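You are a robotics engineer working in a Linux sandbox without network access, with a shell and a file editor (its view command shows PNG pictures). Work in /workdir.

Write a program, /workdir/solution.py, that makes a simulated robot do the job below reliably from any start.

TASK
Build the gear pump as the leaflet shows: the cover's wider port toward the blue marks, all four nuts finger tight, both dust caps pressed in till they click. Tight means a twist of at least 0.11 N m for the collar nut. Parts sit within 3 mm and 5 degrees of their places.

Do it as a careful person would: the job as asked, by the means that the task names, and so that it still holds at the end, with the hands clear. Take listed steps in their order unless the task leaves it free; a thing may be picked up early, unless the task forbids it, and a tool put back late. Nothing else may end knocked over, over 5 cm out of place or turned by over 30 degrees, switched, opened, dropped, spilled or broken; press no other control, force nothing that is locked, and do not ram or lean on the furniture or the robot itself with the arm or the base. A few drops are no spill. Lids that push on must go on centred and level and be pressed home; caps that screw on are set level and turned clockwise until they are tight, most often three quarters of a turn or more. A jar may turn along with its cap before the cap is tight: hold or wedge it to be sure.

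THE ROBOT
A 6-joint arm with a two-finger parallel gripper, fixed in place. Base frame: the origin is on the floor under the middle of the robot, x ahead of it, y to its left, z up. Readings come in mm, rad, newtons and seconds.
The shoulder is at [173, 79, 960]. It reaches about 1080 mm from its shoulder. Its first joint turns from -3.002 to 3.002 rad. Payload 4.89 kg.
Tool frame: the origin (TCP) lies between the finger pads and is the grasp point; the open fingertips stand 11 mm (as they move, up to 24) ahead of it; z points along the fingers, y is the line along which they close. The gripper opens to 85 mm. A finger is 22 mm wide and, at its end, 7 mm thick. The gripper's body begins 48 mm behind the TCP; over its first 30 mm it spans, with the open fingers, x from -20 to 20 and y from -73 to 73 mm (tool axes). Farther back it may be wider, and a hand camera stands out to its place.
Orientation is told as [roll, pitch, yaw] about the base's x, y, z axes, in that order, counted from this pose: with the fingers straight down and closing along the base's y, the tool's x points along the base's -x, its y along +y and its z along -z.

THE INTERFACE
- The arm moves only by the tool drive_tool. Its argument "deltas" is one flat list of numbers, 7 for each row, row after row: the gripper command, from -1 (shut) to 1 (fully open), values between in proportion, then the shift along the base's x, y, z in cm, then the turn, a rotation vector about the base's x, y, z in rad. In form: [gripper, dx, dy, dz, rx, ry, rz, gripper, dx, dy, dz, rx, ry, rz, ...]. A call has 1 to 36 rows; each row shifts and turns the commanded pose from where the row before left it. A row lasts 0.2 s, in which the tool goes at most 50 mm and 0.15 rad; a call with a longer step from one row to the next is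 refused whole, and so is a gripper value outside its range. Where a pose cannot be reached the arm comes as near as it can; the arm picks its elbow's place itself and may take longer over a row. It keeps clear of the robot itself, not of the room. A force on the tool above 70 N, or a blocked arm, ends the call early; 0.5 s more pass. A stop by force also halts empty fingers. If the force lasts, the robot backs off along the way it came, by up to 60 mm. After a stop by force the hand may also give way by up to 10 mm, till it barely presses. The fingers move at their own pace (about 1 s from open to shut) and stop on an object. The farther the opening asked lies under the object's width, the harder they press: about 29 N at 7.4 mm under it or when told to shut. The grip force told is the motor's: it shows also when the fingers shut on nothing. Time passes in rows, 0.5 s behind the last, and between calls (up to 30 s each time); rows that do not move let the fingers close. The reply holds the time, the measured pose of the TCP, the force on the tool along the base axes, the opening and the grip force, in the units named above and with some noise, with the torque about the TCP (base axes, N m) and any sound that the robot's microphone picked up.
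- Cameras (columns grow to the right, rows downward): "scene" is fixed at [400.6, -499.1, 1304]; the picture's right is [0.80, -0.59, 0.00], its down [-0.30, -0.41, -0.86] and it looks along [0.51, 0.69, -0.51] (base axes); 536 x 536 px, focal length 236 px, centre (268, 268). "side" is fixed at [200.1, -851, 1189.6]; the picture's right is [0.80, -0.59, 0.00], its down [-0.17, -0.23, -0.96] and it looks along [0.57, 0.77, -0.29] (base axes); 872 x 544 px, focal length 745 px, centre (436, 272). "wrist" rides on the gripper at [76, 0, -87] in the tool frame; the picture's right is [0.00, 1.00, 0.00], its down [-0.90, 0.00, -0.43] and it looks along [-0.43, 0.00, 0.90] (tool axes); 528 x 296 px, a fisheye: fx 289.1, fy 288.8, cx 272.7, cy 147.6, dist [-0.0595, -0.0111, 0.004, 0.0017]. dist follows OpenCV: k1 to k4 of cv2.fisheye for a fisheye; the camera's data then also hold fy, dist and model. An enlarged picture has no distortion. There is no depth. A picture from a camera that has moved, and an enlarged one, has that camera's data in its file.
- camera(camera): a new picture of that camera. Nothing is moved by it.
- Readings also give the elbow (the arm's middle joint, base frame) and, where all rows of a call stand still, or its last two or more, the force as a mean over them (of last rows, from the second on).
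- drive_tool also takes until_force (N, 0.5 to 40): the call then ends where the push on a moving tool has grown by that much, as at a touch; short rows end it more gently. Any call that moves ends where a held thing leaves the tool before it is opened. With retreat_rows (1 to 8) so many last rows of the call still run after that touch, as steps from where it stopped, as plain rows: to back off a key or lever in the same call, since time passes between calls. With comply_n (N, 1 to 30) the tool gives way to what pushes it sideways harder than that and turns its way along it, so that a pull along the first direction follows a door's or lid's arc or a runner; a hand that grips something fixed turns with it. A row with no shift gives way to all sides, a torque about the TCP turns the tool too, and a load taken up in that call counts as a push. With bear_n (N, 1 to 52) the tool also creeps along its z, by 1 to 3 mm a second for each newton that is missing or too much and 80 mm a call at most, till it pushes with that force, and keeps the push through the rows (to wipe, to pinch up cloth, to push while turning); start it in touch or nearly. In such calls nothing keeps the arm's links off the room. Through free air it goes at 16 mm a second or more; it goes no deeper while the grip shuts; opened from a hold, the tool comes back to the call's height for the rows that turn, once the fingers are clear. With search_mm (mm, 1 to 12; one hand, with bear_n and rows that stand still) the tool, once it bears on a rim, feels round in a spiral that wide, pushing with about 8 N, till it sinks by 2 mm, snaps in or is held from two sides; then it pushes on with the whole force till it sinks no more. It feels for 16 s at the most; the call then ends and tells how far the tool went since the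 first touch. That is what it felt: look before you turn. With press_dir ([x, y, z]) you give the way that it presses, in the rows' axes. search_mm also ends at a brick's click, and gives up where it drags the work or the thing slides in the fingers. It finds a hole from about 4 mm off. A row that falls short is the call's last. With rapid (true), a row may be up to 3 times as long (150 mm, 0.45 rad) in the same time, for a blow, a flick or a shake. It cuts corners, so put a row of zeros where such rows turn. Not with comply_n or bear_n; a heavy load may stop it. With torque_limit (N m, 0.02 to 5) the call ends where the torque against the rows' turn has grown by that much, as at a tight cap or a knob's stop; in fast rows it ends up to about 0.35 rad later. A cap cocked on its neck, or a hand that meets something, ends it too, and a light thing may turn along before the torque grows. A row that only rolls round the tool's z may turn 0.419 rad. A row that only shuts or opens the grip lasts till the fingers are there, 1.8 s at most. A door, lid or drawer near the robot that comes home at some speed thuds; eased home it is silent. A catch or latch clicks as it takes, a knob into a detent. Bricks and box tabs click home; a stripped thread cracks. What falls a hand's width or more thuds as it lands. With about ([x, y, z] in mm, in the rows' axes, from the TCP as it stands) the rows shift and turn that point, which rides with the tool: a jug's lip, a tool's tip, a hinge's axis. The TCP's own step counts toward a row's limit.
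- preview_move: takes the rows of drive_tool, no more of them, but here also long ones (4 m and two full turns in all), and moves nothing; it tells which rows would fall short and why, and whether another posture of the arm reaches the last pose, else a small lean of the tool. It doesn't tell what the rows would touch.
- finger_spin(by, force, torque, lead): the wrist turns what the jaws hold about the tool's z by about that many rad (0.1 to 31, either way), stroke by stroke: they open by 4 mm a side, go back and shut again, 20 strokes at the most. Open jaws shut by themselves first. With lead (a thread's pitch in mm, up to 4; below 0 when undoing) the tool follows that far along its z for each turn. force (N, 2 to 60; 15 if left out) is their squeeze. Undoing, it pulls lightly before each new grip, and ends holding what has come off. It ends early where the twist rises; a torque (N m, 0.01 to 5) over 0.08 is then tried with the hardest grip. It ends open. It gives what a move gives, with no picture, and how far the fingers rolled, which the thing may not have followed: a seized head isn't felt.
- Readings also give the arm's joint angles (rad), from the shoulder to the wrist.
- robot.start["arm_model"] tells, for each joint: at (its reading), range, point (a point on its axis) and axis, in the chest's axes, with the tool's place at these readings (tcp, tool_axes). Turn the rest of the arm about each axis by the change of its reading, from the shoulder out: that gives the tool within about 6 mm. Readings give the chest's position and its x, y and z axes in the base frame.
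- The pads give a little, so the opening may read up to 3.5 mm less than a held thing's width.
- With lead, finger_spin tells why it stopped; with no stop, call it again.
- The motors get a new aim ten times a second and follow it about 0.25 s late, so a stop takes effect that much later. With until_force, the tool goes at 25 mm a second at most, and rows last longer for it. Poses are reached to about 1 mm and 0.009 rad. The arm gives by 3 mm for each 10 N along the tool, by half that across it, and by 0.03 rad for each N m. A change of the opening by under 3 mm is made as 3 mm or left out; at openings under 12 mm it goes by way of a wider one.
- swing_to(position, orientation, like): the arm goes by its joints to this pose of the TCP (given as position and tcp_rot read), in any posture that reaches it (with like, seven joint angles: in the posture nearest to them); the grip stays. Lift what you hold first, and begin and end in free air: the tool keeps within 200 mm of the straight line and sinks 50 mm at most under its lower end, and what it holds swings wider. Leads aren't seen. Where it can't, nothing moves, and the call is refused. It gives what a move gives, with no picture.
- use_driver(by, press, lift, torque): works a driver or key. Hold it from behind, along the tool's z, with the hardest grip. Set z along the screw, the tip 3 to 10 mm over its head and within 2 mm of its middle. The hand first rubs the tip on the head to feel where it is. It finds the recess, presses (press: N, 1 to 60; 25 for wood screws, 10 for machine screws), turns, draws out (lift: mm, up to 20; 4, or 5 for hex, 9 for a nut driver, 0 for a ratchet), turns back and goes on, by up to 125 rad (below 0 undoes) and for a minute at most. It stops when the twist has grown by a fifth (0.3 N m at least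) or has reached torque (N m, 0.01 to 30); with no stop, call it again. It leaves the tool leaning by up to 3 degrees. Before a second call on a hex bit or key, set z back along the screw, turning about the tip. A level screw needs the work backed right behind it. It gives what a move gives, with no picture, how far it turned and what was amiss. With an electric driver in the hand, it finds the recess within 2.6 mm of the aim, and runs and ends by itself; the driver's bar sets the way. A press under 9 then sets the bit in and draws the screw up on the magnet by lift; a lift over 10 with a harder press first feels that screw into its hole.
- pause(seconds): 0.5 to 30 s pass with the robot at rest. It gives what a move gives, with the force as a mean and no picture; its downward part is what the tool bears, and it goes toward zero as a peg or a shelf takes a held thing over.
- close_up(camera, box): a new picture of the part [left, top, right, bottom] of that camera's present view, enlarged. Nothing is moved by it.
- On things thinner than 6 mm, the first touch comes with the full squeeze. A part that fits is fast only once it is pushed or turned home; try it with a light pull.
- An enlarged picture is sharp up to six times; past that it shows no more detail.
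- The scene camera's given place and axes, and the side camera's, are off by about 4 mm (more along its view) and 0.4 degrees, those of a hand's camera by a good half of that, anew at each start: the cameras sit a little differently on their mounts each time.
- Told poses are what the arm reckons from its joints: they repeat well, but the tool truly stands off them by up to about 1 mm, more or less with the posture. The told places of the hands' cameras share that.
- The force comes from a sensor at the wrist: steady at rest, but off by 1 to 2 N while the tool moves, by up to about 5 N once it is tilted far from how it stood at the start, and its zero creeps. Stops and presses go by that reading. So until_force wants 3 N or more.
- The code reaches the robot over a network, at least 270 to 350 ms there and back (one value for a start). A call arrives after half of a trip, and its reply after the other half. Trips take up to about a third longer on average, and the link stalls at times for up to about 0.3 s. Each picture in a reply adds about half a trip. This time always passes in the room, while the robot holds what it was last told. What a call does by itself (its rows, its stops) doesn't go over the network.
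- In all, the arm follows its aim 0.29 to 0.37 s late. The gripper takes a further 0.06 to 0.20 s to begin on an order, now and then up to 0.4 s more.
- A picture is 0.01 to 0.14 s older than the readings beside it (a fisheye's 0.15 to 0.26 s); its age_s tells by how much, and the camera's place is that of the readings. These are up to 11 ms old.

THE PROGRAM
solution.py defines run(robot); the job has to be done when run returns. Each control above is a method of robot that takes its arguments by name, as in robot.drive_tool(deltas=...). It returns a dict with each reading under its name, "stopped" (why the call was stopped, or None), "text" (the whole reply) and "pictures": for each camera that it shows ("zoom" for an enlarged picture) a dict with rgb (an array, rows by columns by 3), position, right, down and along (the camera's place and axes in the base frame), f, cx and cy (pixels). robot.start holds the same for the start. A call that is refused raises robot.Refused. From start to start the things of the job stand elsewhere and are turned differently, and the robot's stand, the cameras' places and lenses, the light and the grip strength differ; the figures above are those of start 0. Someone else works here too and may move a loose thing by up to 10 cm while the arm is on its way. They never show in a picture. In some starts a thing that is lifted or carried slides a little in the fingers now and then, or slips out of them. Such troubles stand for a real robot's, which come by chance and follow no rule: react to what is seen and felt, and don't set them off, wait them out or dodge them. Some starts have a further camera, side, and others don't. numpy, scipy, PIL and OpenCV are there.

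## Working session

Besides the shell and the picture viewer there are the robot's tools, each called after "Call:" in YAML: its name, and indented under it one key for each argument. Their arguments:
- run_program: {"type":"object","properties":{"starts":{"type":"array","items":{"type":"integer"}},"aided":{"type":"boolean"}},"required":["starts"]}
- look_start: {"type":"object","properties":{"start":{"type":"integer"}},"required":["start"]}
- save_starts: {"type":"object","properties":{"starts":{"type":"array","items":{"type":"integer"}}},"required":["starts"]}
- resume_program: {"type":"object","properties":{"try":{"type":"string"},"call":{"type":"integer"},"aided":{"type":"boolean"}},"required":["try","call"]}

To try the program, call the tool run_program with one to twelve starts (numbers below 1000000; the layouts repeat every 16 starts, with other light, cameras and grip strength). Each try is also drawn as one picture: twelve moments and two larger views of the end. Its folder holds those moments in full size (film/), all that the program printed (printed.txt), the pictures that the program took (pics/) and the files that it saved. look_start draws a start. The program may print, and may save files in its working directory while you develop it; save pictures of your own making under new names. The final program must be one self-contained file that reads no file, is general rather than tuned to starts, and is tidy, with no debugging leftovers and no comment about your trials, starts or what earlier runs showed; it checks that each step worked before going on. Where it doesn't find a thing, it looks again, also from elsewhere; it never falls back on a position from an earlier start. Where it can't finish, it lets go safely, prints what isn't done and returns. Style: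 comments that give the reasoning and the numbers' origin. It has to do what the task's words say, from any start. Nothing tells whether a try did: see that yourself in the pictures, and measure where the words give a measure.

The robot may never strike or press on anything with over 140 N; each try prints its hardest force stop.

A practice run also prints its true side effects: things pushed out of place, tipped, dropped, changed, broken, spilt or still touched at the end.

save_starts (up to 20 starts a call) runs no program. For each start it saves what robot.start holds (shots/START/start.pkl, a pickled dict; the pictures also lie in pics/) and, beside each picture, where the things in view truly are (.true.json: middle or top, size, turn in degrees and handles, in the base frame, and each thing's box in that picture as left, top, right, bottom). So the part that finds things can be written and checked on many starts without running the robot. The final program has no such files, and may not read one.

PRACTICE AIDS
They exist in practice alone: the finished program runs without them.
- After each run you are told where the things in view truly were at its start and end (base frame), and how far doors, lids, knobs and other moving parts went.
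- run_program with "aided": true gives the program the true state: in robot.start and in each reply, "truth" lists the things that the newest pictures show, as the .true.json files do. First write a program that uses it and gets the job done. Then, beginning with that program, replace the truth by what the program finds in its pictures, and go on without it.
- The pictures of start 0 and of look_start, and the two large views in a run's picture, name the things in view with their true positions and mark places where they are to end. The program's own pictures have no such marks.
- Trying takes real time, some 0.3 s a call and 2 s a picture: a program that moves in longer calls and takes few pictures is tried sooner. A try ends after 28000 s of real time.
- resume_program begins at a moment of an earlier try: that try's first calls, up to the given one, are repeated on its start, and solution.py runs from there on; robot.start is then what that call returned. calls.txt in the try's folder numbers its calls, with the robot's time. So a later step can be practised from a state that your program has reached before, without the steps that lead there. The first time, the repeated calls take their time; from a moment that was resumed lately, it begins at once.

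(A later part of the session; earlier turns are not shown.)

```bash
cd /workdir && cat src/c_vision.py src/d_arm.py
```

```text
# ------------------------------------------------------------------------- pictures and fitting

def disc(radius):
    return cv2.getStructuringElement(cv2.MORPH_ELLIPSE, (2 * int(radius) + 1,) * 2)


class View:
    """A picture whose camera sits at `mount` on `tool`; `hand` lists the hand's boxes on that tool."""

    def __init__(self, picture, tool, mount=np.eye(4), hand=()):
        self.picture, self.tool, self.frame, self.hand = picture, tool, tool @ mount, hand
        self.rgb = np.asarray(picture["rgb"])
        self.size = np.array(self.rgb.shape[1::-1])
        self.focal = np.array([picture["f"], picture.get("fy", picture["f"])])
        self.centre = np.array([picture["cx"], picture["cy"]]) - 0.5
        self.lens = picture.get("dist")
        # The root evens out the contrast of edges on dark and on bright parts.
        soft = cv2.GaussianBlur(np.sqrt(self.rgb.astype(np.float32) / 255), (0, 0), 0.9)
        self.slope = [cv2.Sobel(soft, cv2.CV_32F, *order, scale=1 / 8) for order in ((1, 0), (0, 1))]
        # Most of a picture is plain, so its median slope is the camera's grain.
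        self.grain = max(float(np.median(length(np.dstack(self.slope)))), 0.0012)

    @property
    def eye(self):
        return self.frame[:3, 3]

    def _bend(self, angle):
        return angle * (1 + sum(k * angle ** (2 * i + 2) for i, k in enumerate(self.lens)))

    def project(self, points):
        local = (points - self.eye) @ self.frame[:3, :3]
        if self.lens is None:
            scale = 1 / np.maximum(local[..., 2], 1e-3)
        else:
            out = np.maximum(length(local[..., :2]), 1e-9)
            scale = self._bend(np.arctan2(out, local[..., 2])) / out
        return self.centre + self.focal * local[..., :2] * scale[..., None]

    def onto(self, pixels, z):
        """Where the rays through these pixels meet the level z."""
        flat = (np.asarray(pixels, float) - self.centre) / self.focal
        if self.lens is not None:
            angle = out = np.maximum(length(flat), 1e-9)
            for _ in range(8):
                angle = angle + out - self._bend(angle)
            flat = flat * (np.tan(angle) / out)[..., None]
        ray = np.concatenate([flat, np.ones_like(flat[..., :1])], -1) @ self.frame[:3, :3].T
        return self.eye + ray * ((z - self.eye[2]) / ray[..., 2:])

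    def inside(self, pixels, border=2):
        return ((pixels >= border) & (pixels < self.size - 1 - border)).all(-1)

    def scale(self, point):
        """Pixels to the mm at that point."""
        step = self.project(np.array([point, point + self.frame[:3, 0]]))
        return length(step[1] - step[0])

    def sample(self, image, pixels):
        pixels = np.asarray(pixels, np.float32)
        return cv2.remap(image, pixels[..., 0], pixels[..., 1], cv2.INTER_LINEAR)

    def unhidden(self, points, solids=()):
        seen = np.ones(len(points), bool)
        local = carry(inverse(self.tool), points)
        rays = carry(inverse(self.tool), self.eye) - local
        for low, high in self.hand:
            enter, leave = through_box(local, rays / length(rays)[:, None], low - 0.3, high + 0.3)
            seen &= leave < enter
        for thing in solids:
            seen &= ~thing.hides(points, self.eye)
        return seen

    def silhouette(self, clouds, border):
        """Which pixels the clouds' convex hulls cover, with `border` pixels to spare."""
        mask = np.zeros(self.rgb.shape[:2], np.uint8)
        for cloud in clouds:
            cloud = cloud[(cloud - self.eye) @ self.frame[:3, 2] > 10]
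            if len(cloud):
                cv2.fillConvexPoly(mask, cv2.convexHull(np.round(self.project(cloud)).astype(np.int32)), 1)
        return cv2.dilate(mask, disc(border)) > 0

    def colours(self):
        """Each pixel's colour class.  Hues count from the bench's, which takes out the camera's cast."""
        soft = np.log(cv2.GaussianBlur(self.rgb.astype(np.float32), (0, 0), 1.0) + 6)  # +6 calms dark pixels
        hue = soft[..., ::2] - soft[..., 1:2]
        paint = hue[(hue[..., 0] < -0.14) & (hue[..., 1] < 0.03) & (hue[..., 1] > hue[..., 0])]
        hue -= np.median(paint, axis=0) if len(paint) > 0.03 * soft[..., 0].size else (-0.27, -0.11)
        nearest = np.argmin([length(hue - np.float32(known[1:])) for known in HUES], axis=0)
        colours = np.array([known[0] for known in HUES], np.uint8)[nearest]
        colours[length(hue) < 0.13] = GREEN  # shade and gloss move the paint's hue by up to 0.1
        colours[self.silhouette([carry(self.tool, lattice(*box, 15)) for box in self.hand], 8)] = UNSEEN
        return colours

    def outline(self, shape, frame, solids=()):
        """The shape's edge points that are seen (own frame), their pixels and normals there."""
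        points, along = shape.edges(carry(inverse(frame), self.eye))
        pixels = self.project(carry(frame, points))
        keep = self.inside(pixels) & self.unhidden(carry(frame, points), solids)
        along = self.project(carry(frame, points[keep] + 0.1 * along[keep])) - pixels[keep]
        normals = np.c_[along[:, 1], -along[:, 0]] / np.maximum(length(along), 1e-9)[:, None]
        return points[keep], pixels[keep], normals

    def edgeness(self, dx, dy, nx, ny):
        """Slope across an edge of that normal, less the slope along it, in units of the grain."""
        return np.maximum(length(dx * nx + dy * ny) - length(dx * ny - dy * nx), 0) / self.grain

    def match(self, shape, frame, reach, solids=()):
        """For each seen edge point, the picture's edge within `reach` mm across it."""
        points, pixels, normals = self.outline(shape, frame, solids)
        if len(points) < 8:
            return np.zeros((0, 3)), np.zeros((0, 2)), np.zeros((0, 2)), np.zeros(0)
        span = max(reach * self.scale(carry(frame, shape.middle)), 1.5)
        steps = np.arange(-np.ceil(2 * span) - 1, np.ceil(2 * span) + 2) / 2
        across = pixels[:, None] + normals[:, None] * steps[:, None]
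        dx, dy = (self.sample(image, across) for image in self.slope)
        strength = self.edgeness(dx, dy, normals[:, :1, None], normals[:, 1:, None])
        before, here, after = strength[:, :-2], strength[:, 1:-1], strength[:, 2:]
        worth = (here > before) * (here >= after) * here / (here + 6)
        k = (worth * np.exp(-(steps[1:-1] / span) ** 2)).argmax(axis=1)
        before, here, after, worth = (a[np.arange(len(k)), k] for a in (before, here, after, worth))
        offset = steps[k + 1] + 0.25 * (after - before) / np.maximum(2 * here - before - after, 1e-6)
        return points, pixels + normals * np.where(worth > 0, offset, 0)[:, None], normals, worth

    def misses(self, frame, matches):
        """How far (mm) the matched edges lie from where the pose puts them."""
        points, targets, normals, _ = matches
        if not len(points):
            return np.zeros(0)
        points = carry(frame, points)
        return ((self.project(points) - targets) * normals).sum(1) / self.scale(points.mean(axis=0))

    def support(self, shape, frame, solids=()):
        """The share of the seen edge points that lie on a plain edge of the picture."""
        matches = self.match(shape, frame, 0.6, solids)
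        if not len(matches[0]):
            return 0.0
        allowed = max(0.45, 0.9 / self.scale(carry(frame, shape.middle)))
        return float(np.mean((np.abs(self.misses(frame, matches)) < allowed) & (matches[3] > 0.3)))

    def search(self, shape, frames, reach, solids=(), best=3):
        """Slide each pose over the bench by up to `reach`; the best as (score, pose)."""
        middle = carry(frames[0], shape.middle)
        shrink = min(1.0, 1.5 / self.scale(middle))  # cells of 0.7 mm are fine enough to start a fit
        span = int(np.ceil(reach * self.scale(middle) * shrink))
        around = int(1.3 * shape.radius * self.scale(middle) + span / shrink) + 4
        low = np.clip(self.project(middle).astype(int) - around, 0, self.size - 8)
        high = np.clip(self.project(middle).astype(int) + around, low + 8, self.size)
        dx, dy = (image[low[1]:high[1], low[0]:high[0]] for image in self.slope)
        maps = []
        for a in np.arange(8) * np.pi / 8:
            edge = self.edgeness(dx, dy, *level(a)[:2].astype(np.float32)).astype(np.float32)
            edge = cv2.dilate(edge / (edge + 6), np.ones((int(1 / shrink) | 1,) * 2, np.uint8))
            edge = cv2.resize(edge, None, fx=shrink, fy=shrink, interpolation=cv2.INTER_AREA)
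            edge = cv2.GaussianBlur(edge, (0, 0), 0.7)
            # Less its surroundings, so that clutter scores no better than a plain bench.
            maps.append(np.pad(edge - 0.7 * cv2.GaussianBlur(edge, (0, 0), 4), span + 1))
        windows = np.lib.stride_tricks.sliding_window_view(np.array(maps), (2 * span + 1,) * 2, (1, 2))
        found = []
        for frame in frames:
            _, pixels, normals = self.outline(shape, frame, solids)
            cells = np.round((pixels - low + 0.5) * shrink + 0.5).astype(int)
            keep = ((cells >= 0) & (cells < windows.shape[2:0:-1])).all(1)
            if keep.sum() < 8:
                continue
            bins = np.round(heading(normals[keep].T) * 8 / np.pi).astype(int) % 8
            scores = windows[bins, cells[keep, 1], cells[keep, 0]].sum(axis=0) / (keep.sum() + 10)
            slide = (np.array(np.unravel_index(scores.argmax(), scores.shape))[::-1] - span) / shrink
            middle = carry(frame, shape.middle)
            moved = self.onto(self.project(middle) + slide, middle[2])
            found.append((float(scores.max()), shifted(frame, moved - middle)))
        return sorted(found, key=lambda item: -item[0])[:best]


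def settle(misses, worth, state, spread, tolerance):
    """Robust least squares for a state whose entries are expected within `spread` of zero."""
    free = np.flatnonzero(spread)
    state = state.copy()
    base = misses(state)
    slopes = np.array([(misses(state + 0.01 * spread * (np.arange(len(state)) == k)) - base) / 0.01
                       for k in free]).T
    step = np.zeros(len(free))
    for _ in range(5):
        # Neighbouring edge points share their errors, so each counts as good to 1 mm only.
        weight = worth / (1 + ((base + slopes @ step) / tolerance) ** 2) ** 2
        step = -np.linalg.solve(slopes.T * weight @ slopes + np.eye(len(free)),
                                slopes.T * weight @ base + state[free] / spread[free])
    state[free] += step * spread[free]
    return state


def nudged(frame, state, pivot, axes=np.eye(3)):
    """The pose shifted by state[:3] and turned about `pivot` by state[3:], both along `axes`."""
    rotation = turn(axes @ state[3:6])
    return pose(pivot + rotation @ (frame[:3, 3] - pivot) + axes @ state[:3], rotation @ frame[:3, :3])


def fit(shape, frame, views, spread, solids=(), axes=np.eye(3), reaches=(1.8, 1.2, 0.8, 0.6)):
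    """Draw a pose onto the pictures' edges.  Returns the pose and its support."""
    pivot, state, spread = carry(frame, shape.middle), np.zeros(6), np.array(spread, float)
    for reach in reaches:
        matches = [view.match(shape, nudged(frame, state, pivot, axes), reach, solids) for view in views]
        worth = np.concatenate([m[3] for m in matches])
        if not len(worth):
            return frame, 0.0

        def misses(trial):
            placed = nudged(frame, trial, pivot, axes)
            return np.concatenate([view.misses(placed, m) for view, m in zip(views, matches)])

        state = settle(misses, worth, state, spread, 0.8 * reach)
    frame = nudged(frame, state, pivot, axes)
    return frame, float(np.mean([view.support(shape, frame, solids) for view in views]))


# ------------------------------------------------------------------------------------------ arm

FINGERS_DOWN = np.diag([-1.0, 1.0, -1.0])
FULL_OPENING = 85.0


def hand_axes(yaw, tilt=0.0):
    """Fingers down, the camera looking toward `yaw`; a tilt swings the fingertips that way."""
    return turn(Z * yaw) @ turn(-Y * tilt) @ FINGERS_DOWN


def fingertip(opening):
    """How far the fingertips stand ahead of the TCP: they ride on links of 57 mm."""
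    return np.sqrt(57.15 ** 2 - (opening / 2 - 5) ** 2) - 32.5


def hand_boxes(opening):
    """The hand as boxes in the tool frame, measured on pictures of it from two sides.

    The last three, the two cameras' housings and the gripper's base, are out of the camera's view.
    """
    y, z = opening / 2, fingertip(opening)
    finger = [((-11, y, z - 38), (11, y + 6.8, z)),  # pad
              ((-7.5, y + 6.8, z - 38), (7.5, y + 14.5, z - 6)),  # its back
              ((-14, y, z - 60), (14, y + 18, z - 38)),  # knuckles
              ((-14, y + 18, z - 60), (14, y + 34, z - 44)),
              ((-19.5, 0, z - 78), (19.5, min(y + 44, 73), z - 60)),  # links
              ((-19.5, 0, -105), (19.5, 73, z - 78))]
    other = [((a[0], -b[1], a[2]), (b[0], -a[1], b[2])) for a, b in finger]
    return np.array(finger + other + [((-20, -25, -105), (20, 25, -48)), ((-57, -20, -122), (-30, 20, -84)),
                                      ((38, -16, -125), (101, 16, -84)), ((-38, -38, -150), (38, 38, -104))])


class Kinematics:
    """The arm's joints as the robot describes them, for many postures at once."""

    def __init__(self, start):
        model = start["arm_model"]
        chest = pose(start["chest position"], np.array(start["chest axes"]).T)
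        self.at, self.limits = np.array(model["at"]), np.array(model["range"])
        self.points = carry(chest, model["point"])
        self.axes = np.array(model["axis"]) @ chest[:3, :3].T
        self.tool = chest @ pose(model["tcp"], np.array(model["tool_axes"]).T)
        self.foot = np.r_[self.points[0, :2], BENCH]

    def forward(self, joints):
        """Tool poses, and each joint's point and axis."""
        moved = np.tile(np.eye(4), (len(joints), 1, 1))
        points, axes = [], []
        for point, axis, angle in zip(self.points, self.axes, (joints - self.at).T):
            points.append(moved[:, :3, :3] @ point + moved[:, :3, 3])
            axes.append(moved[:, :3, :3] @ axis)
            step = np.tile(np.eye(4), (len(joints), 1, 1))
            step[:, :3, :3] = turn(angle[:, None] * axis)
            step[:, :3, 3] = point - step[:, :3, :3] @ point
            moved = moved @ step
        return moved @ self.tool, np.stack(points, 1), np.stack(axes, 1)

    def solve(self, tools):
        """Joint angles in the starting posture's family, and which of the poses they reach."""
        tools = np.asarray(tools)
        joints = np.tile(self.at, (len(tools), 1))
        joints[:, 0] += wrap(heading((tools[:, :3, 3] - self.points[0]).T)
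                             - heading(self.tool[:3, 3] - self.points[0]))
        for _ in range(40):
            now, points, axes = self.forward(joints)
            twist = Rotation.from_matrix(tools[:, :3, :3] @ now[:, :3, :3].transpose(0, 2, 1)).as_rotvec()
            error = np.c_[tools[:, :3, 3] - now[:, :3, 3], 200 * twist]
            if np.abs(error).max() < 0.2:
                break
            slopes = np.concatenate([np.cross(axes, now[:, None, :3, 3] - points), 200 * axes], -1)
            step = np.linalg.solve(slopes @ slopes.transpose(0, 2, 1) + 25 * np.eye(7),
                                   slopes @ error[..., None])[..., 0]
            joints += step / np.maximum(1, np.abs(step).max(1, keepdims=True) / 0.4)
            joints[:, 6] = wrap(joints[:, 6])
            joints[:, 3] = np.maximum(joints[:, 3], 0.16)  # a stretched elbow has no reach to spare
        inside = (joints >= self.limits[:, 0] - 1e-6) & (joints <= self.limits[:, 1] + 1e-6)
        return joints, (length(error) < 1.5) & inside.all(1) & (np.abs(joints[:, 6]) < 2.9)

    def bulk(self, tools, opening):
        """Points on the hand, the wrist and the forearm's end at each pose, and which poses are reached."""
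        tools = np.asarray(tools)
        joints, reached = self.solve(tools)
        _, points, _ = self.forward(joints)
        hand = np.vstack([lattice(low, high, 4 if high[2] > -20 else 11) for low, high in hand_boxes(opening)])
        # The last link runs 100 mm along the tool's z to the wrist's corner.  No link is over 110 mm thick.
        spine = [points[:, 6], points[:, 6] - 100 * tools[:, :3, 2], points[:, 5], points[:, 4], points[:, 3]]
        ball = lattice((-1, -1, -1), (1, 1, 0), 0.7)
        ball = 55 * ball / length(ball)[:, None]
        links = [(a + share * (b - a))[:, None] + ball for a, b in zip(spine, spine[1:])
                 for share in np.arange(0, 1, 0.25)]
        return np.concatenate([hand @ tools[:, :3, :3].transpose(0, 2, 1) + tools[:, None, :3, 3], *links], 1), reached


class Arm:
    """Moves by poses rather than rows, and takes pictures with the hand camera."""

    def __init__(self, robot):
        self.robot, self.kinematics, self.heard = robot, Kinematics(robot.start), []
        self.read(robot.start)
        self.aim, self.asked, self.foot = self.tool, FULL_OPENING, self.kinematics.foot
        self.lens = robot.start["pictures"]["wrist"]
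        self.mount = inverse(self.tool) @ self.told(self.lens)

    @staticmethod
    def told(picture):
        axes = Rotation.from_matrix(np.c_[picture["right"], picture["down"], picture["along"]])
        return pose(picture["position"], axes.as_matrix())

    def read(self, reply):
        self.reply = reply
        self.tool = pose(reply["position"],
                         Rotation.from_euler("xyz", reply["tcp_rot"]).as_matrix() @ FINGERS_DOWN)
        self.force, self.opening = np.array(reply["ft_force"]), reply["gripper_width"]
        self.heard += [line for line in reply["text"].splitlines() if line.startswith("heard")]
        return reply

    @property
    def holds(self):
        """The motor also pulls when the fingers are shut on nothing."""
        return self.reply["gripper_force"] > 4 and self.opening > 1.5

    def go(self, *goals, opening=None, stride=40.0, swing=0.12, rest=0, **options):
        """Straight through the goals, `stride` mm a row.  False if the move was cut short."""
        self.asked = self.asked if opening is None else float(np.clip(opening, 0, FULL_OPENING))
        grip = 2 * self.asked / FULL_OPENING - 1
        rows = []
        for goal in goals:
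            shift, twist = goal[:3, 3] - self.aim[:3, 3], turn_vector(goal @ inverse(self.aim))
            count = int(np.ceil(max(length(shift) / stride, length(twist) / swing, 1)))
            # The robot rounds each row to 0.1 mm; rounding the running sum keeps that from adding up.
            path = np.round(np.linspace(0 * shift, shift, count + 1), 1)
            twist = np.round(twist / count, 4)
            rows += [[grip, *(step / 10), *twist] for step in np.diff(path, axis=0)]
            self.aim = pose(self.aim[:3, 3] + path[-1], turn(twist * count) @ self.aim[:3, :3])
        rows += [[grip, 0, 0, 0, 0, 0, 0]] * rest
        for k in range(0, len(rows), 36):
            reply = self.read(self.robot.drive_tool(deltas=np.ravel(rows[k:k + 36]).tolist(), **options))
            if reply["stopped"] or "out of reach" in reply["text"]:
                self.aim = self.tool
                return False
        if "bear_n" in options:
            self.aim = self.tool
        return True

    def trim_aim(self):
        """In free air the tool is where it was aimed, to 0.3 mm; what is left tells how far the count is off."""
        off = np.r_[self.tool[:3, 3] - self.aim[:3, 3], turn_vector(self.tool @ inverse(self.aim))]
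        self.aim = nudged(self.aim, off * (0.3 if length(off) < 1.2 else 1), self.aim[:3, 3])

    def spin(self, **options):
        """Turn a nut stroke by stroke.  True if the twist rose to the torque asked for."""
        reply = self.read(self.robot.finger_spin(**options))
        self.aim, self.asked = self.tool, self.opening
        return "rose to the torque" in (reply["stopped"] or "")

    def zoom(self, box):
        picture = self.robot.close_up(camera="wrist", box=[float(x) for x in box])["pictures"]["zoom"]
        return View(picture, self.tool, self.mount, hand_boxes(self.opening)[:-3])

    def picture(self, point, radius):
        """The hand camera's view, enlarged to `radius` mm around a point."""
        wide = View(self.lens, self.tool, self.mount)
        # Below 88 px across, six times enlarged, there is no more detail.
        half = np.clip(radius * wide.scale(point), 44, 130)
        middle = np.clip(wide.project(point), half, wide.size - half)
        return self.zoom(np.r_[middle - half, middle + half])
```

```bash
cd /workdir && cat src/e_scene.py src/f_cell.py
```

```text
# ------------------------------------------------------------------------------------ the bench

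class Grid:
    """Square cells over the part of the bench that the arm can reach."""
    CELL = 2.0

    def __init__(self, low, high):
        self.low, self.size = np.array(low[:2]), tuple(((high - low)[:2] / self.CELL).astype(int))

    def blank(self, kind=np.uint8):
        return np.zeros(self.size[::-1], kind)

    def cells(self, points):
        cells = np.round((points[..., :2] - self.low) / self.CELL).astype(int)
        return np.clip(cells, 0, np.array(self.size) - 1)

    def point(self, cell, z=BENCH):
        return np.r_[self.low + self.CELL * np.array(cell), z]

    def spread(self, view, image, z):
        """What a picture without distortion shows of each cell, were the bench at height z."""
        lens = np.array([[view.focal[0], 0, view.centre[0]], [0, view.focal[1], view.centre[1]], [0, 0, 1]])
        plane = np.c_[self.CELL * X, self.CELL * Y, self.point((0, 0), z) - view.eye]
        return cv2.warpPerspective(image, lens @ view.frame[:3, :3].T @ plane, self.size,
                                   flags=cv2.INTER_NEAREST | cv2.WARP_INVERSE_MAP)


def resting(kind, rest, point, yaw):
    return pose((point[0], point[1], BENCH), turn(Z * yaw)) @ kind.rests[rest]


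def yaws(kind, rest, step):
    """The turns on the bench that give different looks, so spaced that no edge moves over `step` mm."""
    period = kind.period if rest != "lying" else np.pi if kind.reversible else 2 * np.pi
    reach = length(kind.shape.half) if rest != "lying" else kind.shape.radius
    return np.linspace(0, period, max(1, int(np.ceil(period * reach / step))), endpoint=False)


def slack(kind, rest, shift, yaw):
    """The spread of a fit for a thing that rests on the bench."""
    return [shift, shift, 0.3, 0, 0, yaw if kind.period or rest == "lying" else 0]


def likeness(thing, views, solids):
    """How well a thing's silhouette fills a patch of its own colour with green all round it."""
    inner, outer = np.zeros(6), np.zeros(6)
    for view in views:
        scale = view.scale(thing.middle)
        near = [other for other in solids if length(other.middle - thing.middle) < 200]
        unknown = ~view.silhouette([block for other in near for block in other.blocks], 2 + scale)
        ring = view.silhouette(thing.blocks, 3 + 4 * scale) & ~view.silhouette(thing.blocks, 2 + scale)
        inner += np.bincount(view.colours[view.silhouette(thing.blocks, 0) & unknown], minlength=6)
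        outer += np.bincount(view.colours[ring & unknown], minlength=6)
    if inner[GREEN:].sum() < 30:  # it stands in or before a known thing, where only its edges can tell
        return 0.8
    inner, outer = inner / inner[GREEN:].sum(), outer / max(outer[GREEN:].sum(), 1)
    # Steel walls mirror the bench, and a hull takes in the gaps of teeth: up to 40 % of it may be green.
    filled = min(1, (1 - inner[GREEN]) / (0.6 if thing.kind.colour == GREY else 0.95))
    return max(0, filled - outer[GREY:].sum()) * min(1, inner[thing.kind.colour] / 0.35)


class Survey:
    """Tells from a set of pictures what lies where on the bench, the large things first."""

    def __init__(self, views, grid, known=()):
        self.views, self.grid, self.things = views, grid, []
        self.colours = [view.colours.copy() for view in views]
        self.shares = {}
        green = cv2.erode((self.share(0)[GREEN] > 0.5).astype(np.uint8), disc(8))
        self.top = grid.blank()
        if green.any():
            cv2.fillConvexPoly(self.top, cv2.convexHull(cv2.findNonZero(green)), 1)
        # No part is 130 mm wide: where so much is not green, there is the leaflet or the floor.
        self.elsewhere = cv2.morphologyEx((self.share(0)[GREEN] < 0.3).astype(np.uint8), cv2.MORPH_OPEN, disc(32))
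        for _ in range(2):  # back into the corners that the opening has rounded
            self.elsewhere = cv2.dilate(self.elsewhere, disc(7)) & (self.share(0)[GREEN] < 0.3)
        self.bench = self.top & (1 - cv2.dilate(self.elsewhere, disc(1)))
        for thing in known:
            self.accept(thing)

    def share(self, height):
        """For each colour and cell, the share of the pictures that show it there at that height."""
        if height not in self.shares:
            votes = np.zeros((6, *self.grid.size[::-1]), np.uint8)
            for view, colours in zip(self.views, self.colours):
                votes += self.grid.spread(view, colours, BENCH + height) == np.arange(6)[:, None, None]
            self.shares[height] = votes / np.maximum(votes[GREEN:].sum(axis=0), 1).astype(np.float32)
        return self.shares[height]

    def accept(self, thing):
        """From now on the thing's pixels are explained and speak for nothing else."""
        self.things.append(thing)
        self.shares = {}
        for view, colours in zip(self.views, self.colours):
            colours[view.silhouette(thing.blocks, 2)] = UNSEEN

    def hints(self, kind, rest, count):
        """Places and turns where a patch of the kind's size and colour stands out from the green."""
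        body = carry(kind.rests[rest], kind.shape.filling)
        # Steel walls mirror the bench, so the patch is sought at the top of the highest wide section.
        layers = np.arange(0, body[:, 2].max(), 5) + 5
        sections = [body[(body[:, 2] < z) & (body[:, 2] > z - 7)] for z in layers]
        sizes = np.array([len(np.unique(np.round(section[:, :2] / 3), axis=0)) for section in sections])
        k = np.flatnonzero(sizes >= 0.7 * sizes.max())[-1]
        body, share = sections[k], self.share(min(layers[k], np.round(body[:, 2].max() / 5) * 5))
        patches = (0.25 * share[GREY:].sum(axis=0) + 0.75 * share[kind.colour]) * self.bench
        coarse = max(1, int(kind.shape.half.min() / 11))  # cells to one: large things need less detail
        patches, cell = cv2.blur(patches, (coarse, coarse))[::coarse, ::coarse], coarse * Grid.CELL
        half = int(length(body[:, :2]).max() / cell) + 6
        best, best_yaw = np.zeros_like(patches), np.zeros_like(patches)
        for yaw in yaws(kind, rest, 9):
            inner = np.zeros((2 * half + 1,) * 2, np.float32)
            cells = np.round(body @ turn(Z * yaw).T / cell).astype(int) + half
            inner[cells[:, 1], cells[:, 0]] = 1
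            inner = cv2.morphologyEx(inner, cv2.MORPH_CLOSE, disc(1))
            ring = cv2.dilate(inner, disc(5)) - cv2.dilate(inner, disc(2))
            score = cv2.filter2D(patches, -1, inner / inner.sum() - ring / ring.sum())
            best_yaw[score > best] = yaw
            best = np.maximum(best, score)
        for _ in range(count):
            _, score, _, at = cv2.minMaxLoc(best)
            if score < 0.27:
                return
            cv2.circle(best, at, int(length(body[:, :2]).max() / cell * 0.7) + 3, 0, -1)
            yield resting(kind, rest, self.grid.point(coarse * np.array(at)), best_yaw[at[::-1]])

    def best_views(self, thing, count):
        def worth(view):
            points = thing.points(60)
            seen = view.inside(view.project(points), 6) & view.unhidden(points, self.things)
            return seen.mean() ** 3 / length(view.eye - thing.middle)
        return [view for view in sorted(self.views, key=worth, reverse=True)[:count] if worth(view) > 0]

    def examine(self, kind, rest, frame, count=3):
        """The thing that best fits the pictures near a hint, from the best `count` of them."""
        views = self.best_views(Thing(kind, frame), count)
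        if not views:
            return Thing(kind, frame, rest)
        return recognise(kind, rest, frame, views, 5 + kind.shape.radius / 4, self.things)

    def find(self, wanted, rests=("standing",), count=3):
        """Accept the best fitting things, up to the wanted number of each kind."""
        found = [self.examine(kind, rest, frame, count) for kind, number in wanted.items() if number
                 for rest in rests if rest in kind.rests for frame in self.hints(kind, rest, number + 3)]
        for thing in sorted(found, key=lambda thing: -thing.support):
            if thing.support > 0.45 and wanted[thing.kind] and not any(overlap(thing, t) for t in self.things):
                wanted = {**wanted, thing.kind: wanted[thing.kind] - 1}
                self.accept(thing)

    def clutter(self, foot):
        """Corners of blocks that enclose what is no known thing, such as the leaflet and the tin."""
        def patches(mask):
            for edge in cv2.findContours(mask, cv2.RETR_EXTERNAL, cv2.CHAIN_APPROX_SIMPLE)[0]:
                corners = np.array([self.grid.point(c) for c in cv2.boxPoints(cv2.minAreaRect(edge))])
                yield corners, *sorted(np.diff(corners[:3], axis=0), key=length)

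        taken = (self.share(4)[GREY:].sum(axis=0) > 0.7) * cv2.erode(self.top, disc(3))
        taken = cv2.morphologyEx(taken, cv2.MORPH_OPEN, disc(2))
        # Few things stand taller than they are wide.
        blocks = [corners + Z * (length(short) + 8) for corners, short, _ in patches(taken * (1 - self.elsewhere))]
        for corners, short, long in patches(cv2.morphologyEx(taken * self.elsewhere, cv2.MORPH_OPEN, disc(10))):
            if length(long) < 280:
                blocks.append(corners + Z * 140)
                continue
            # Only the leaflet is this long.  It leans away from the arm and rises 1.3 mm to the mm.
            back = short / length(short) * np.sign(short @ (corners[0] - foot))
            front = corners[np.argsort(corners @ back)[:2]]
            blocks += [np.vstack([front + back * (depth - 3), front + back * (depth + 10)])
                       + Z * (15 + 1.4 * (depth + 10)) for depth in range(0, 170, 10)]
        return blocks


def overlap(thing, other):
    points = carry(inverse(other.frame) @ thing.frame, thing.shape.filling)
    return length(thing.middle - other.middle) < 8 or other.shape.contains(points).mean() > 0.15


def recognise(kind, rest, frame, views, reach, solids):
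    """Search the first picture within `reach` of a pose, then fit the best finds to all pictures."""
    period = kind.period if rest != "lying" else 2 * np.pi
    turns = yaws(kind, rest, 2.5)
    if period >= np.pi:  # a long thing's direction is known, but not which end is which
        turns = turns[np.abs(wrap(turns, np.pi)) < 0.25]
    middle = carry(frame, kind.shape.middle)
    frames = [nudged(frame, np.r_[0, 0, 0, Z * yaw], middle) for yaw in turns]
    found = [Thing(kind, frame, rest)]
    for _, frame in views[0].search(kind.shape, frames, reach, solids):
        frame, support = fit(kind.shape, frame, views, slack(kind, rest, 3, 0.08), solids)
        found.append(Thing(kind, frame, rest, support))
    best = max(found, key=lambda thing: thing.support)
    if len(views) > 1:  # far pictures disagree by up to 1 mm, so each judges the pose that suits it best
        best.support = np.mean([fit(kind.shape, best.frame, [view], slack(kind, rest, 0.7, 0), solids,
                                    reaches=(1.2, 0.7))[1] for view in views])
    best.edges, best.support = best.support, np.sqrt(best.support * likeness(best, views, solids))
    return best


def room(clouds, blocks, cell, enough):
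    """For each cloud of points, the mm it keeps from the blocks (at most `enough`); -1 if it touches.

    A block counts from the bench up to its highest corner, so the way straight up is as clear.
    """
    result = np.full(len(clouds), -1.0)
    low = clouds[..., :2].min(axis=(0, 1)) - enough
    size = ((clouds[..., :2].max(axis=(0, 1)) + enough - low) / cell).astype(int) + 2
    heights = np.zeros(size[::-1], np.float32)
    for block in sorted(blocks, key=lambda block: block[:, 2].max()):
        corners = cv2.convexHull(np.round((block[:, :2] - low) / cell * 8).astype(np.int32))
        cv2.fillConvexPoly(heights, corners, float(block[:, 2].max()), shift=3)
    column, row = np.round((clouds[..., :2] - low) / cell).astype(int).transpose(2, 0, 1)
    free = clouds[..., 2].min(axis=1) > BENCH
    for step in range(int(enough / cell) + 1):
        free &= (clouds[..., 2] > heights[row, column] + 0.3 * step * cell).all(axis=1)
        result[free] = step * cell
        heights = cv2.dilate(heights, np.ones((3, 3), np.uint8) if step % 2 else disc(1))
    return result


# ------------------------------------------------------------------- knowing the bench, moving

class Trouble(Exception):
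    """A step did not go as planned.  The text says what was seen or felt; `thing` is now in doubt."""

    def __init__(self, text, thing=None):
        super().__init__(text)
        self.thing = thing


class Cell:
    """The arm, and what it knows of the bench."""

    def __init__(self, robot):
        self.robot, self.arm = robot, Arm(robot)
        self.grid = Grid(self.arm.foot - (150, 1150, 0), self.arm.foot + 1200)
        self.fixture, self.rack, self.bench = None, None, None
        self.loose, self.built, self.clutter = [], [], []
        self.held = None  # a thing with its pose in the tool frame
        self.surveys = 0

    def solids(self, *without):
        return [t for t in (self.fixture, self.rack, *self.built, *self.loose) if t and t not in without]

    def bulk(self, tools, opening):
        """Points on the hand, the wrist and the held part at each pose, and which poses are reached."""
        clouds, reached = self.arm.kinematics.bulk(tools, opening)
        if self.held:
            clouds = np.concatenate([clouds, [carry(tool, self.held.points(400)) for tool in tools]], 1)
        return clouds, reached

    def room(self, tools, opening, without=(), cell=1.0, enough=8):
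        """The room that the hand and its load keep at each pose; -1 if they touch, -2 if out of reach."""
        clouds, reached = self.bulk(tools, opening)
        blocks = self.clutter + [block for thing in self.solids(*without) for block in thing.blocks]
        result = np.full(len(tools), -2.0)
        if reached.any():
            result[reached] = room(clouds[reached], blocks, cell, enough)
        return result

    def outward(self, frame):
        return heading(frame[:3, 3] - self.arm.foot)

    def swivel(self, tool):
        """How far the hand is turned from having its camera on the side of the arm."""
        return wrap(heading(tool[:3, 1]) - np.pi / 2 - self.outward(tool))

    def arc(self, start, end):
        """Poses between two, round the arm's foot, so that the wrist never passes its end stop."""
        def polar(tool):
            yaw = self.outward(tool) + self.swivel(tool)
            return np.r_[self.outward(tool), length((tool[:3, 3] - self.arm.foot)[:2]), tool[2, 3], yaw,
                         turn_vector(hand_axes(yaw).T @ tool[:3, :3])]
        a, b = polar(start), polar(end)
        count = int(np.ceil(max(length(end[:3, 3] - start[:3, 3]) / 36, length((b - a)[3:]) / 0.11, 1)))
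        return [pose(self.arm.foot + level(p[0]) * p[1] + Z * (p[2] - BENCH), hand_axes(p[3]) @ turn(p[4:]))
                for p in np.linspace(a, b, count + 1)]

    def within_reach(self, tools):
        """The poses, each drawn toward the arm as far as it takes to reach it."""
        tools = np.array(tools)
        for _ in range(25):
            short = ~self.arm.kinematics.solve(tools)[1]
            if not short.any():
                break
            tools[short, :3, 3] -= [8 * level(self.outward(tool)) for tool in tools[short]]
        return tools

    def travel(self, goal, opening=None):
        """Up, across at the lowest height that clears everything by 16 mm, and down to the goal."""
        arm = self.arm
        width = arm.opening if opening is None else max(opening, arm.opening)

        def across(height):
            path = self.within_reach(self.arc(*(shifted(end, Z * (height - end[2, 3])) for end in (arm.aim, goal))))
            return path, self.room(path, width, cell=4, enough=16) >= 16

        def follow(*goals):
            # A part is carried at half speed, so that it does not fly far should it slip.
            self.move(*goals, opening=opening, stride=22 if self.held else 40, rest=1)
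            arm.trim_aim()

        # Any loose thing may have been moved into the way, so the tallest one sets the least height.
        tallest = max([25] + [thing.top - BENCH for thing in self.loose if thing.on_bench])
        ends = np.array([arm.aim, goal])
        least = BENCH + tallest + 12 + (ends[:, 2, 3] - self.bulk(ends, width)[0][..., 2].min(axis=1)).max()
        if self.held and goal[2, 3] > max(arm.aim[2, 3], least):  # stay low for as much of the way as is clear
            path, clear = across(max(arm.aim[2, 3], least))
            count = np.argmin(np.r_[clear, False])
            if count > 2:
                follow(path[0], *path[:count - 1])
        for lift in (0, 15, 30, 50, 75, 100, 140, 190, 250):
            path, clear = across(max(arm.aim[2, 3], goal[2, 3], least) + lift)
            if clear.all():
                break
        # The arm follows late and cuts corners, so it gets a row's rest at each.
        follow(path[0], *path, path[-1], goal)

    def move(self, *goals, **options):
        if not self.arm.go(*goals, **options):
            raise Trouble(f"a move ended early: {self.arm.reply['stopped'] or 'out of reach'}")

    def vantage(self, point, distance, swivel, slant, tilt=0.0):
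        """The pose that shows a point from `distance`, `slant` off the vertical."""
        yaw = heading(point - self.arm.foot) + swivel
        axes = hand_axes(yaw, tilt)
        eye = point + distance * (Z * np.cos(slant) - level(yaw) * np.sin(slant))
        return pose(eye - axes @ self.arm.mount[:3, 3], axes)

    def overview(self):
        """Pictures of all the bench in reach, from three rings of places 480 mm over it."""
        arm, scene = self.arm, self.robot.start["pictures"]["scene"]
        scene = View(scene, arm.told(scene))

        def on_bench(point):
            pixels = scene.project(point + lattice((-120, -120, 0), (120, 120, 0), 20))
            pixels = pixels[scene.inside(pixels)].astype(int)
            return (scene.colours[pixels[:, 1], pixels[:, 0]] == GREEN).sum() > 40

        views = []
        for radius, step, tilt in ((350, 0.6, 0.0), (550, 0.45, 0.0), (730, 0.37, 0.1)):
            # Each new survey stands between the places of the last, to see what those had hidden.
            bearings = [a for a in (np.arange(-6, 7) + 0.5 * (self.surveys % 2)) * step
                        if abs(a) < 2.3 and on_bench(arm.foot + level(a) * (radius + 150))]
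            if bearings and self.outward(arm.aim) > np.mean(bearings):
                bearings.reverse()
            for bearing in bearings:
                axes = hand_axes(bearing, tilt)
                eye = arm.foot + level(bearing) * radius + Z * 480
                self.travel(pose(eye - axes @ arm.mount[:3, 3], axes), opening=0)
                # Two halves, short of the corners where the fisheye shows little detail.
                views += [arm.zoom(np.array(box) * np.tile(arm.lens["rgb"].shape[1::-1], 2))
                          for box in ((0.18, 0.02, 0.55, 0.68), (0.48, 0.02, 0.85, 0.68))]
        self.surveys += 1
        return views

    def calibrate(self, guess):
        """Measure the fixture and how the camera truly sits on the hand, from views round the fixture."""
        arm, shape, middle = self.arm, FIXTURE.shape, guess.frame[:3, 3]
        tools = [self.vantage(middle, 270, *way) for way in (
            (-1.3, 0.3), (-0.7, 0.05, -0.3), (-0.7, 0.75, 0.4), (0, 0.3), (0.7, 0.75, 0.4), (0.7, 0.05, -0.3), (1.3, 0.3))]
        views, matches = [], []
        for tool, spare in zip(tools, self.room(tools, 0, cell=4, enough=24)):
            if spare >= 24:
                self.travel(tool)
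                view = arm.picture(middle - Z * 10, 110)
                frame = view.search(shape, [guess.frame], 10, best=1)[0][1]
                frame, support = fit(shape, frame, [view], [3, 3, 3, 0.01, 0.01, 0.02])
                if support > 0.45:
                    views.append(view)
                    matches.append(view.match(shape, frame, 0.8))
        if len(views) < 3:
            raise Trouble("the fixture is not plain to see from close by")

        def misses(state):
            for view in views:
                view.frame = view.tool @ arm.mount @ pose(state[6:9], turn(state[9:]))
            placed = nudged(guess.frame, state, middle)
            return np.concatenate([view.misses(placed, found) for view, found in zip(views, matches)])

        state, spread = np.zeros(12), np.array([5, 5, 0.3, 0, 0, 0.03, 2, 2, 2, 0.006, 0.006, 0.006])
        for tolerance in (10, 3, 1, 0.6):
            state = settle(misses, np.concatenate([m[3] for m in matches]), state, spread, tolerance)
        arm.mount = arm.mount @ pose(state[6:9], turn(state[9:]))
        return Thing(FIXTURE, nudged(guess.frame, state, middle))

    def add_parts(self, survey, wanted):
        """Add to the loose parts what the survey shows of the missing ones."""
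        def missing(kind):
            return wanted[kind] - sum(thing.kind is kind and thing not in self.built for thing in survey.things)

        for kind, x, foot in RACK_HOLES if self.rack else ():
            frame = self.rack.frame @ pose((x, 0, foot))
            if missing(kind) and not any(overlap(Thing(kind, frame), thing) for thing in self.loose):
                thing = survey.examine(kind, "standing", frame)
                if thing.edges > 0.28:  # against wood only the edges tell; an empty hole gives under 0.2
                    survey.accept(thing)
        for group in (PLATES, SHAFTS, (NARROW, NUT, BLUE_CAP, RED_CAP), (PIN,)):
            for rests in (("standing", "lying"), ("inverted",)):
                survey.find({kind: missing(kind) for kind in group}, rests)
        self.loose = [thing for thing in survey.things if thing.kind.width and thing not in self.built]

    def survey(self, wanted):
        """Find the loose parts anew: `wanted` tells how many there are of each kind."""
        views = self.overview()
        if not self.fixture:
            first = Survey(views, self.grid)
            first.find({FIXTURE: 1}, count=1)
            if not first.things:
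                raise Trouble("the fixture is not to be seen")
            self.clutter = first.clutter(self.arm.foot) + first.things[0].blocks
            self.fixture = self.calibrate(first.things[0])
            for view in views:
                view.frame = view.tool @ self.arm.mount
        survey = Survey(views, self.grid, [self.fixture, *self.built])
        survey.find({RACK: 1})
        self.rack, self.loose = next((thing for thing in survey.things if thing.kind is RACK), None), []
        self.add_parts(survey, wanted)
        self.bench, self.clutter = survey.bench, survey.clutter(self.arm.foot)

    def seek(self, wanted, place):
        """Look for the missing parts within 170 mm of a place, from three sides."""
        place, views = np.r_[place[:2], BENCH], []
        for way in ((400, -1.0, 0.4), (400, 0, 0.3), (400, 1.0, 0.4)):
            self.travel(self.within_reach([self.vantage(place, *way)])[0], opening=0)
            views.append(self.arm.picture(place, 170))
        survey = Survey(views, self.grid, self.solids())
        survey.bench = self.bench
        self.add_parts(survey, wanted)
```

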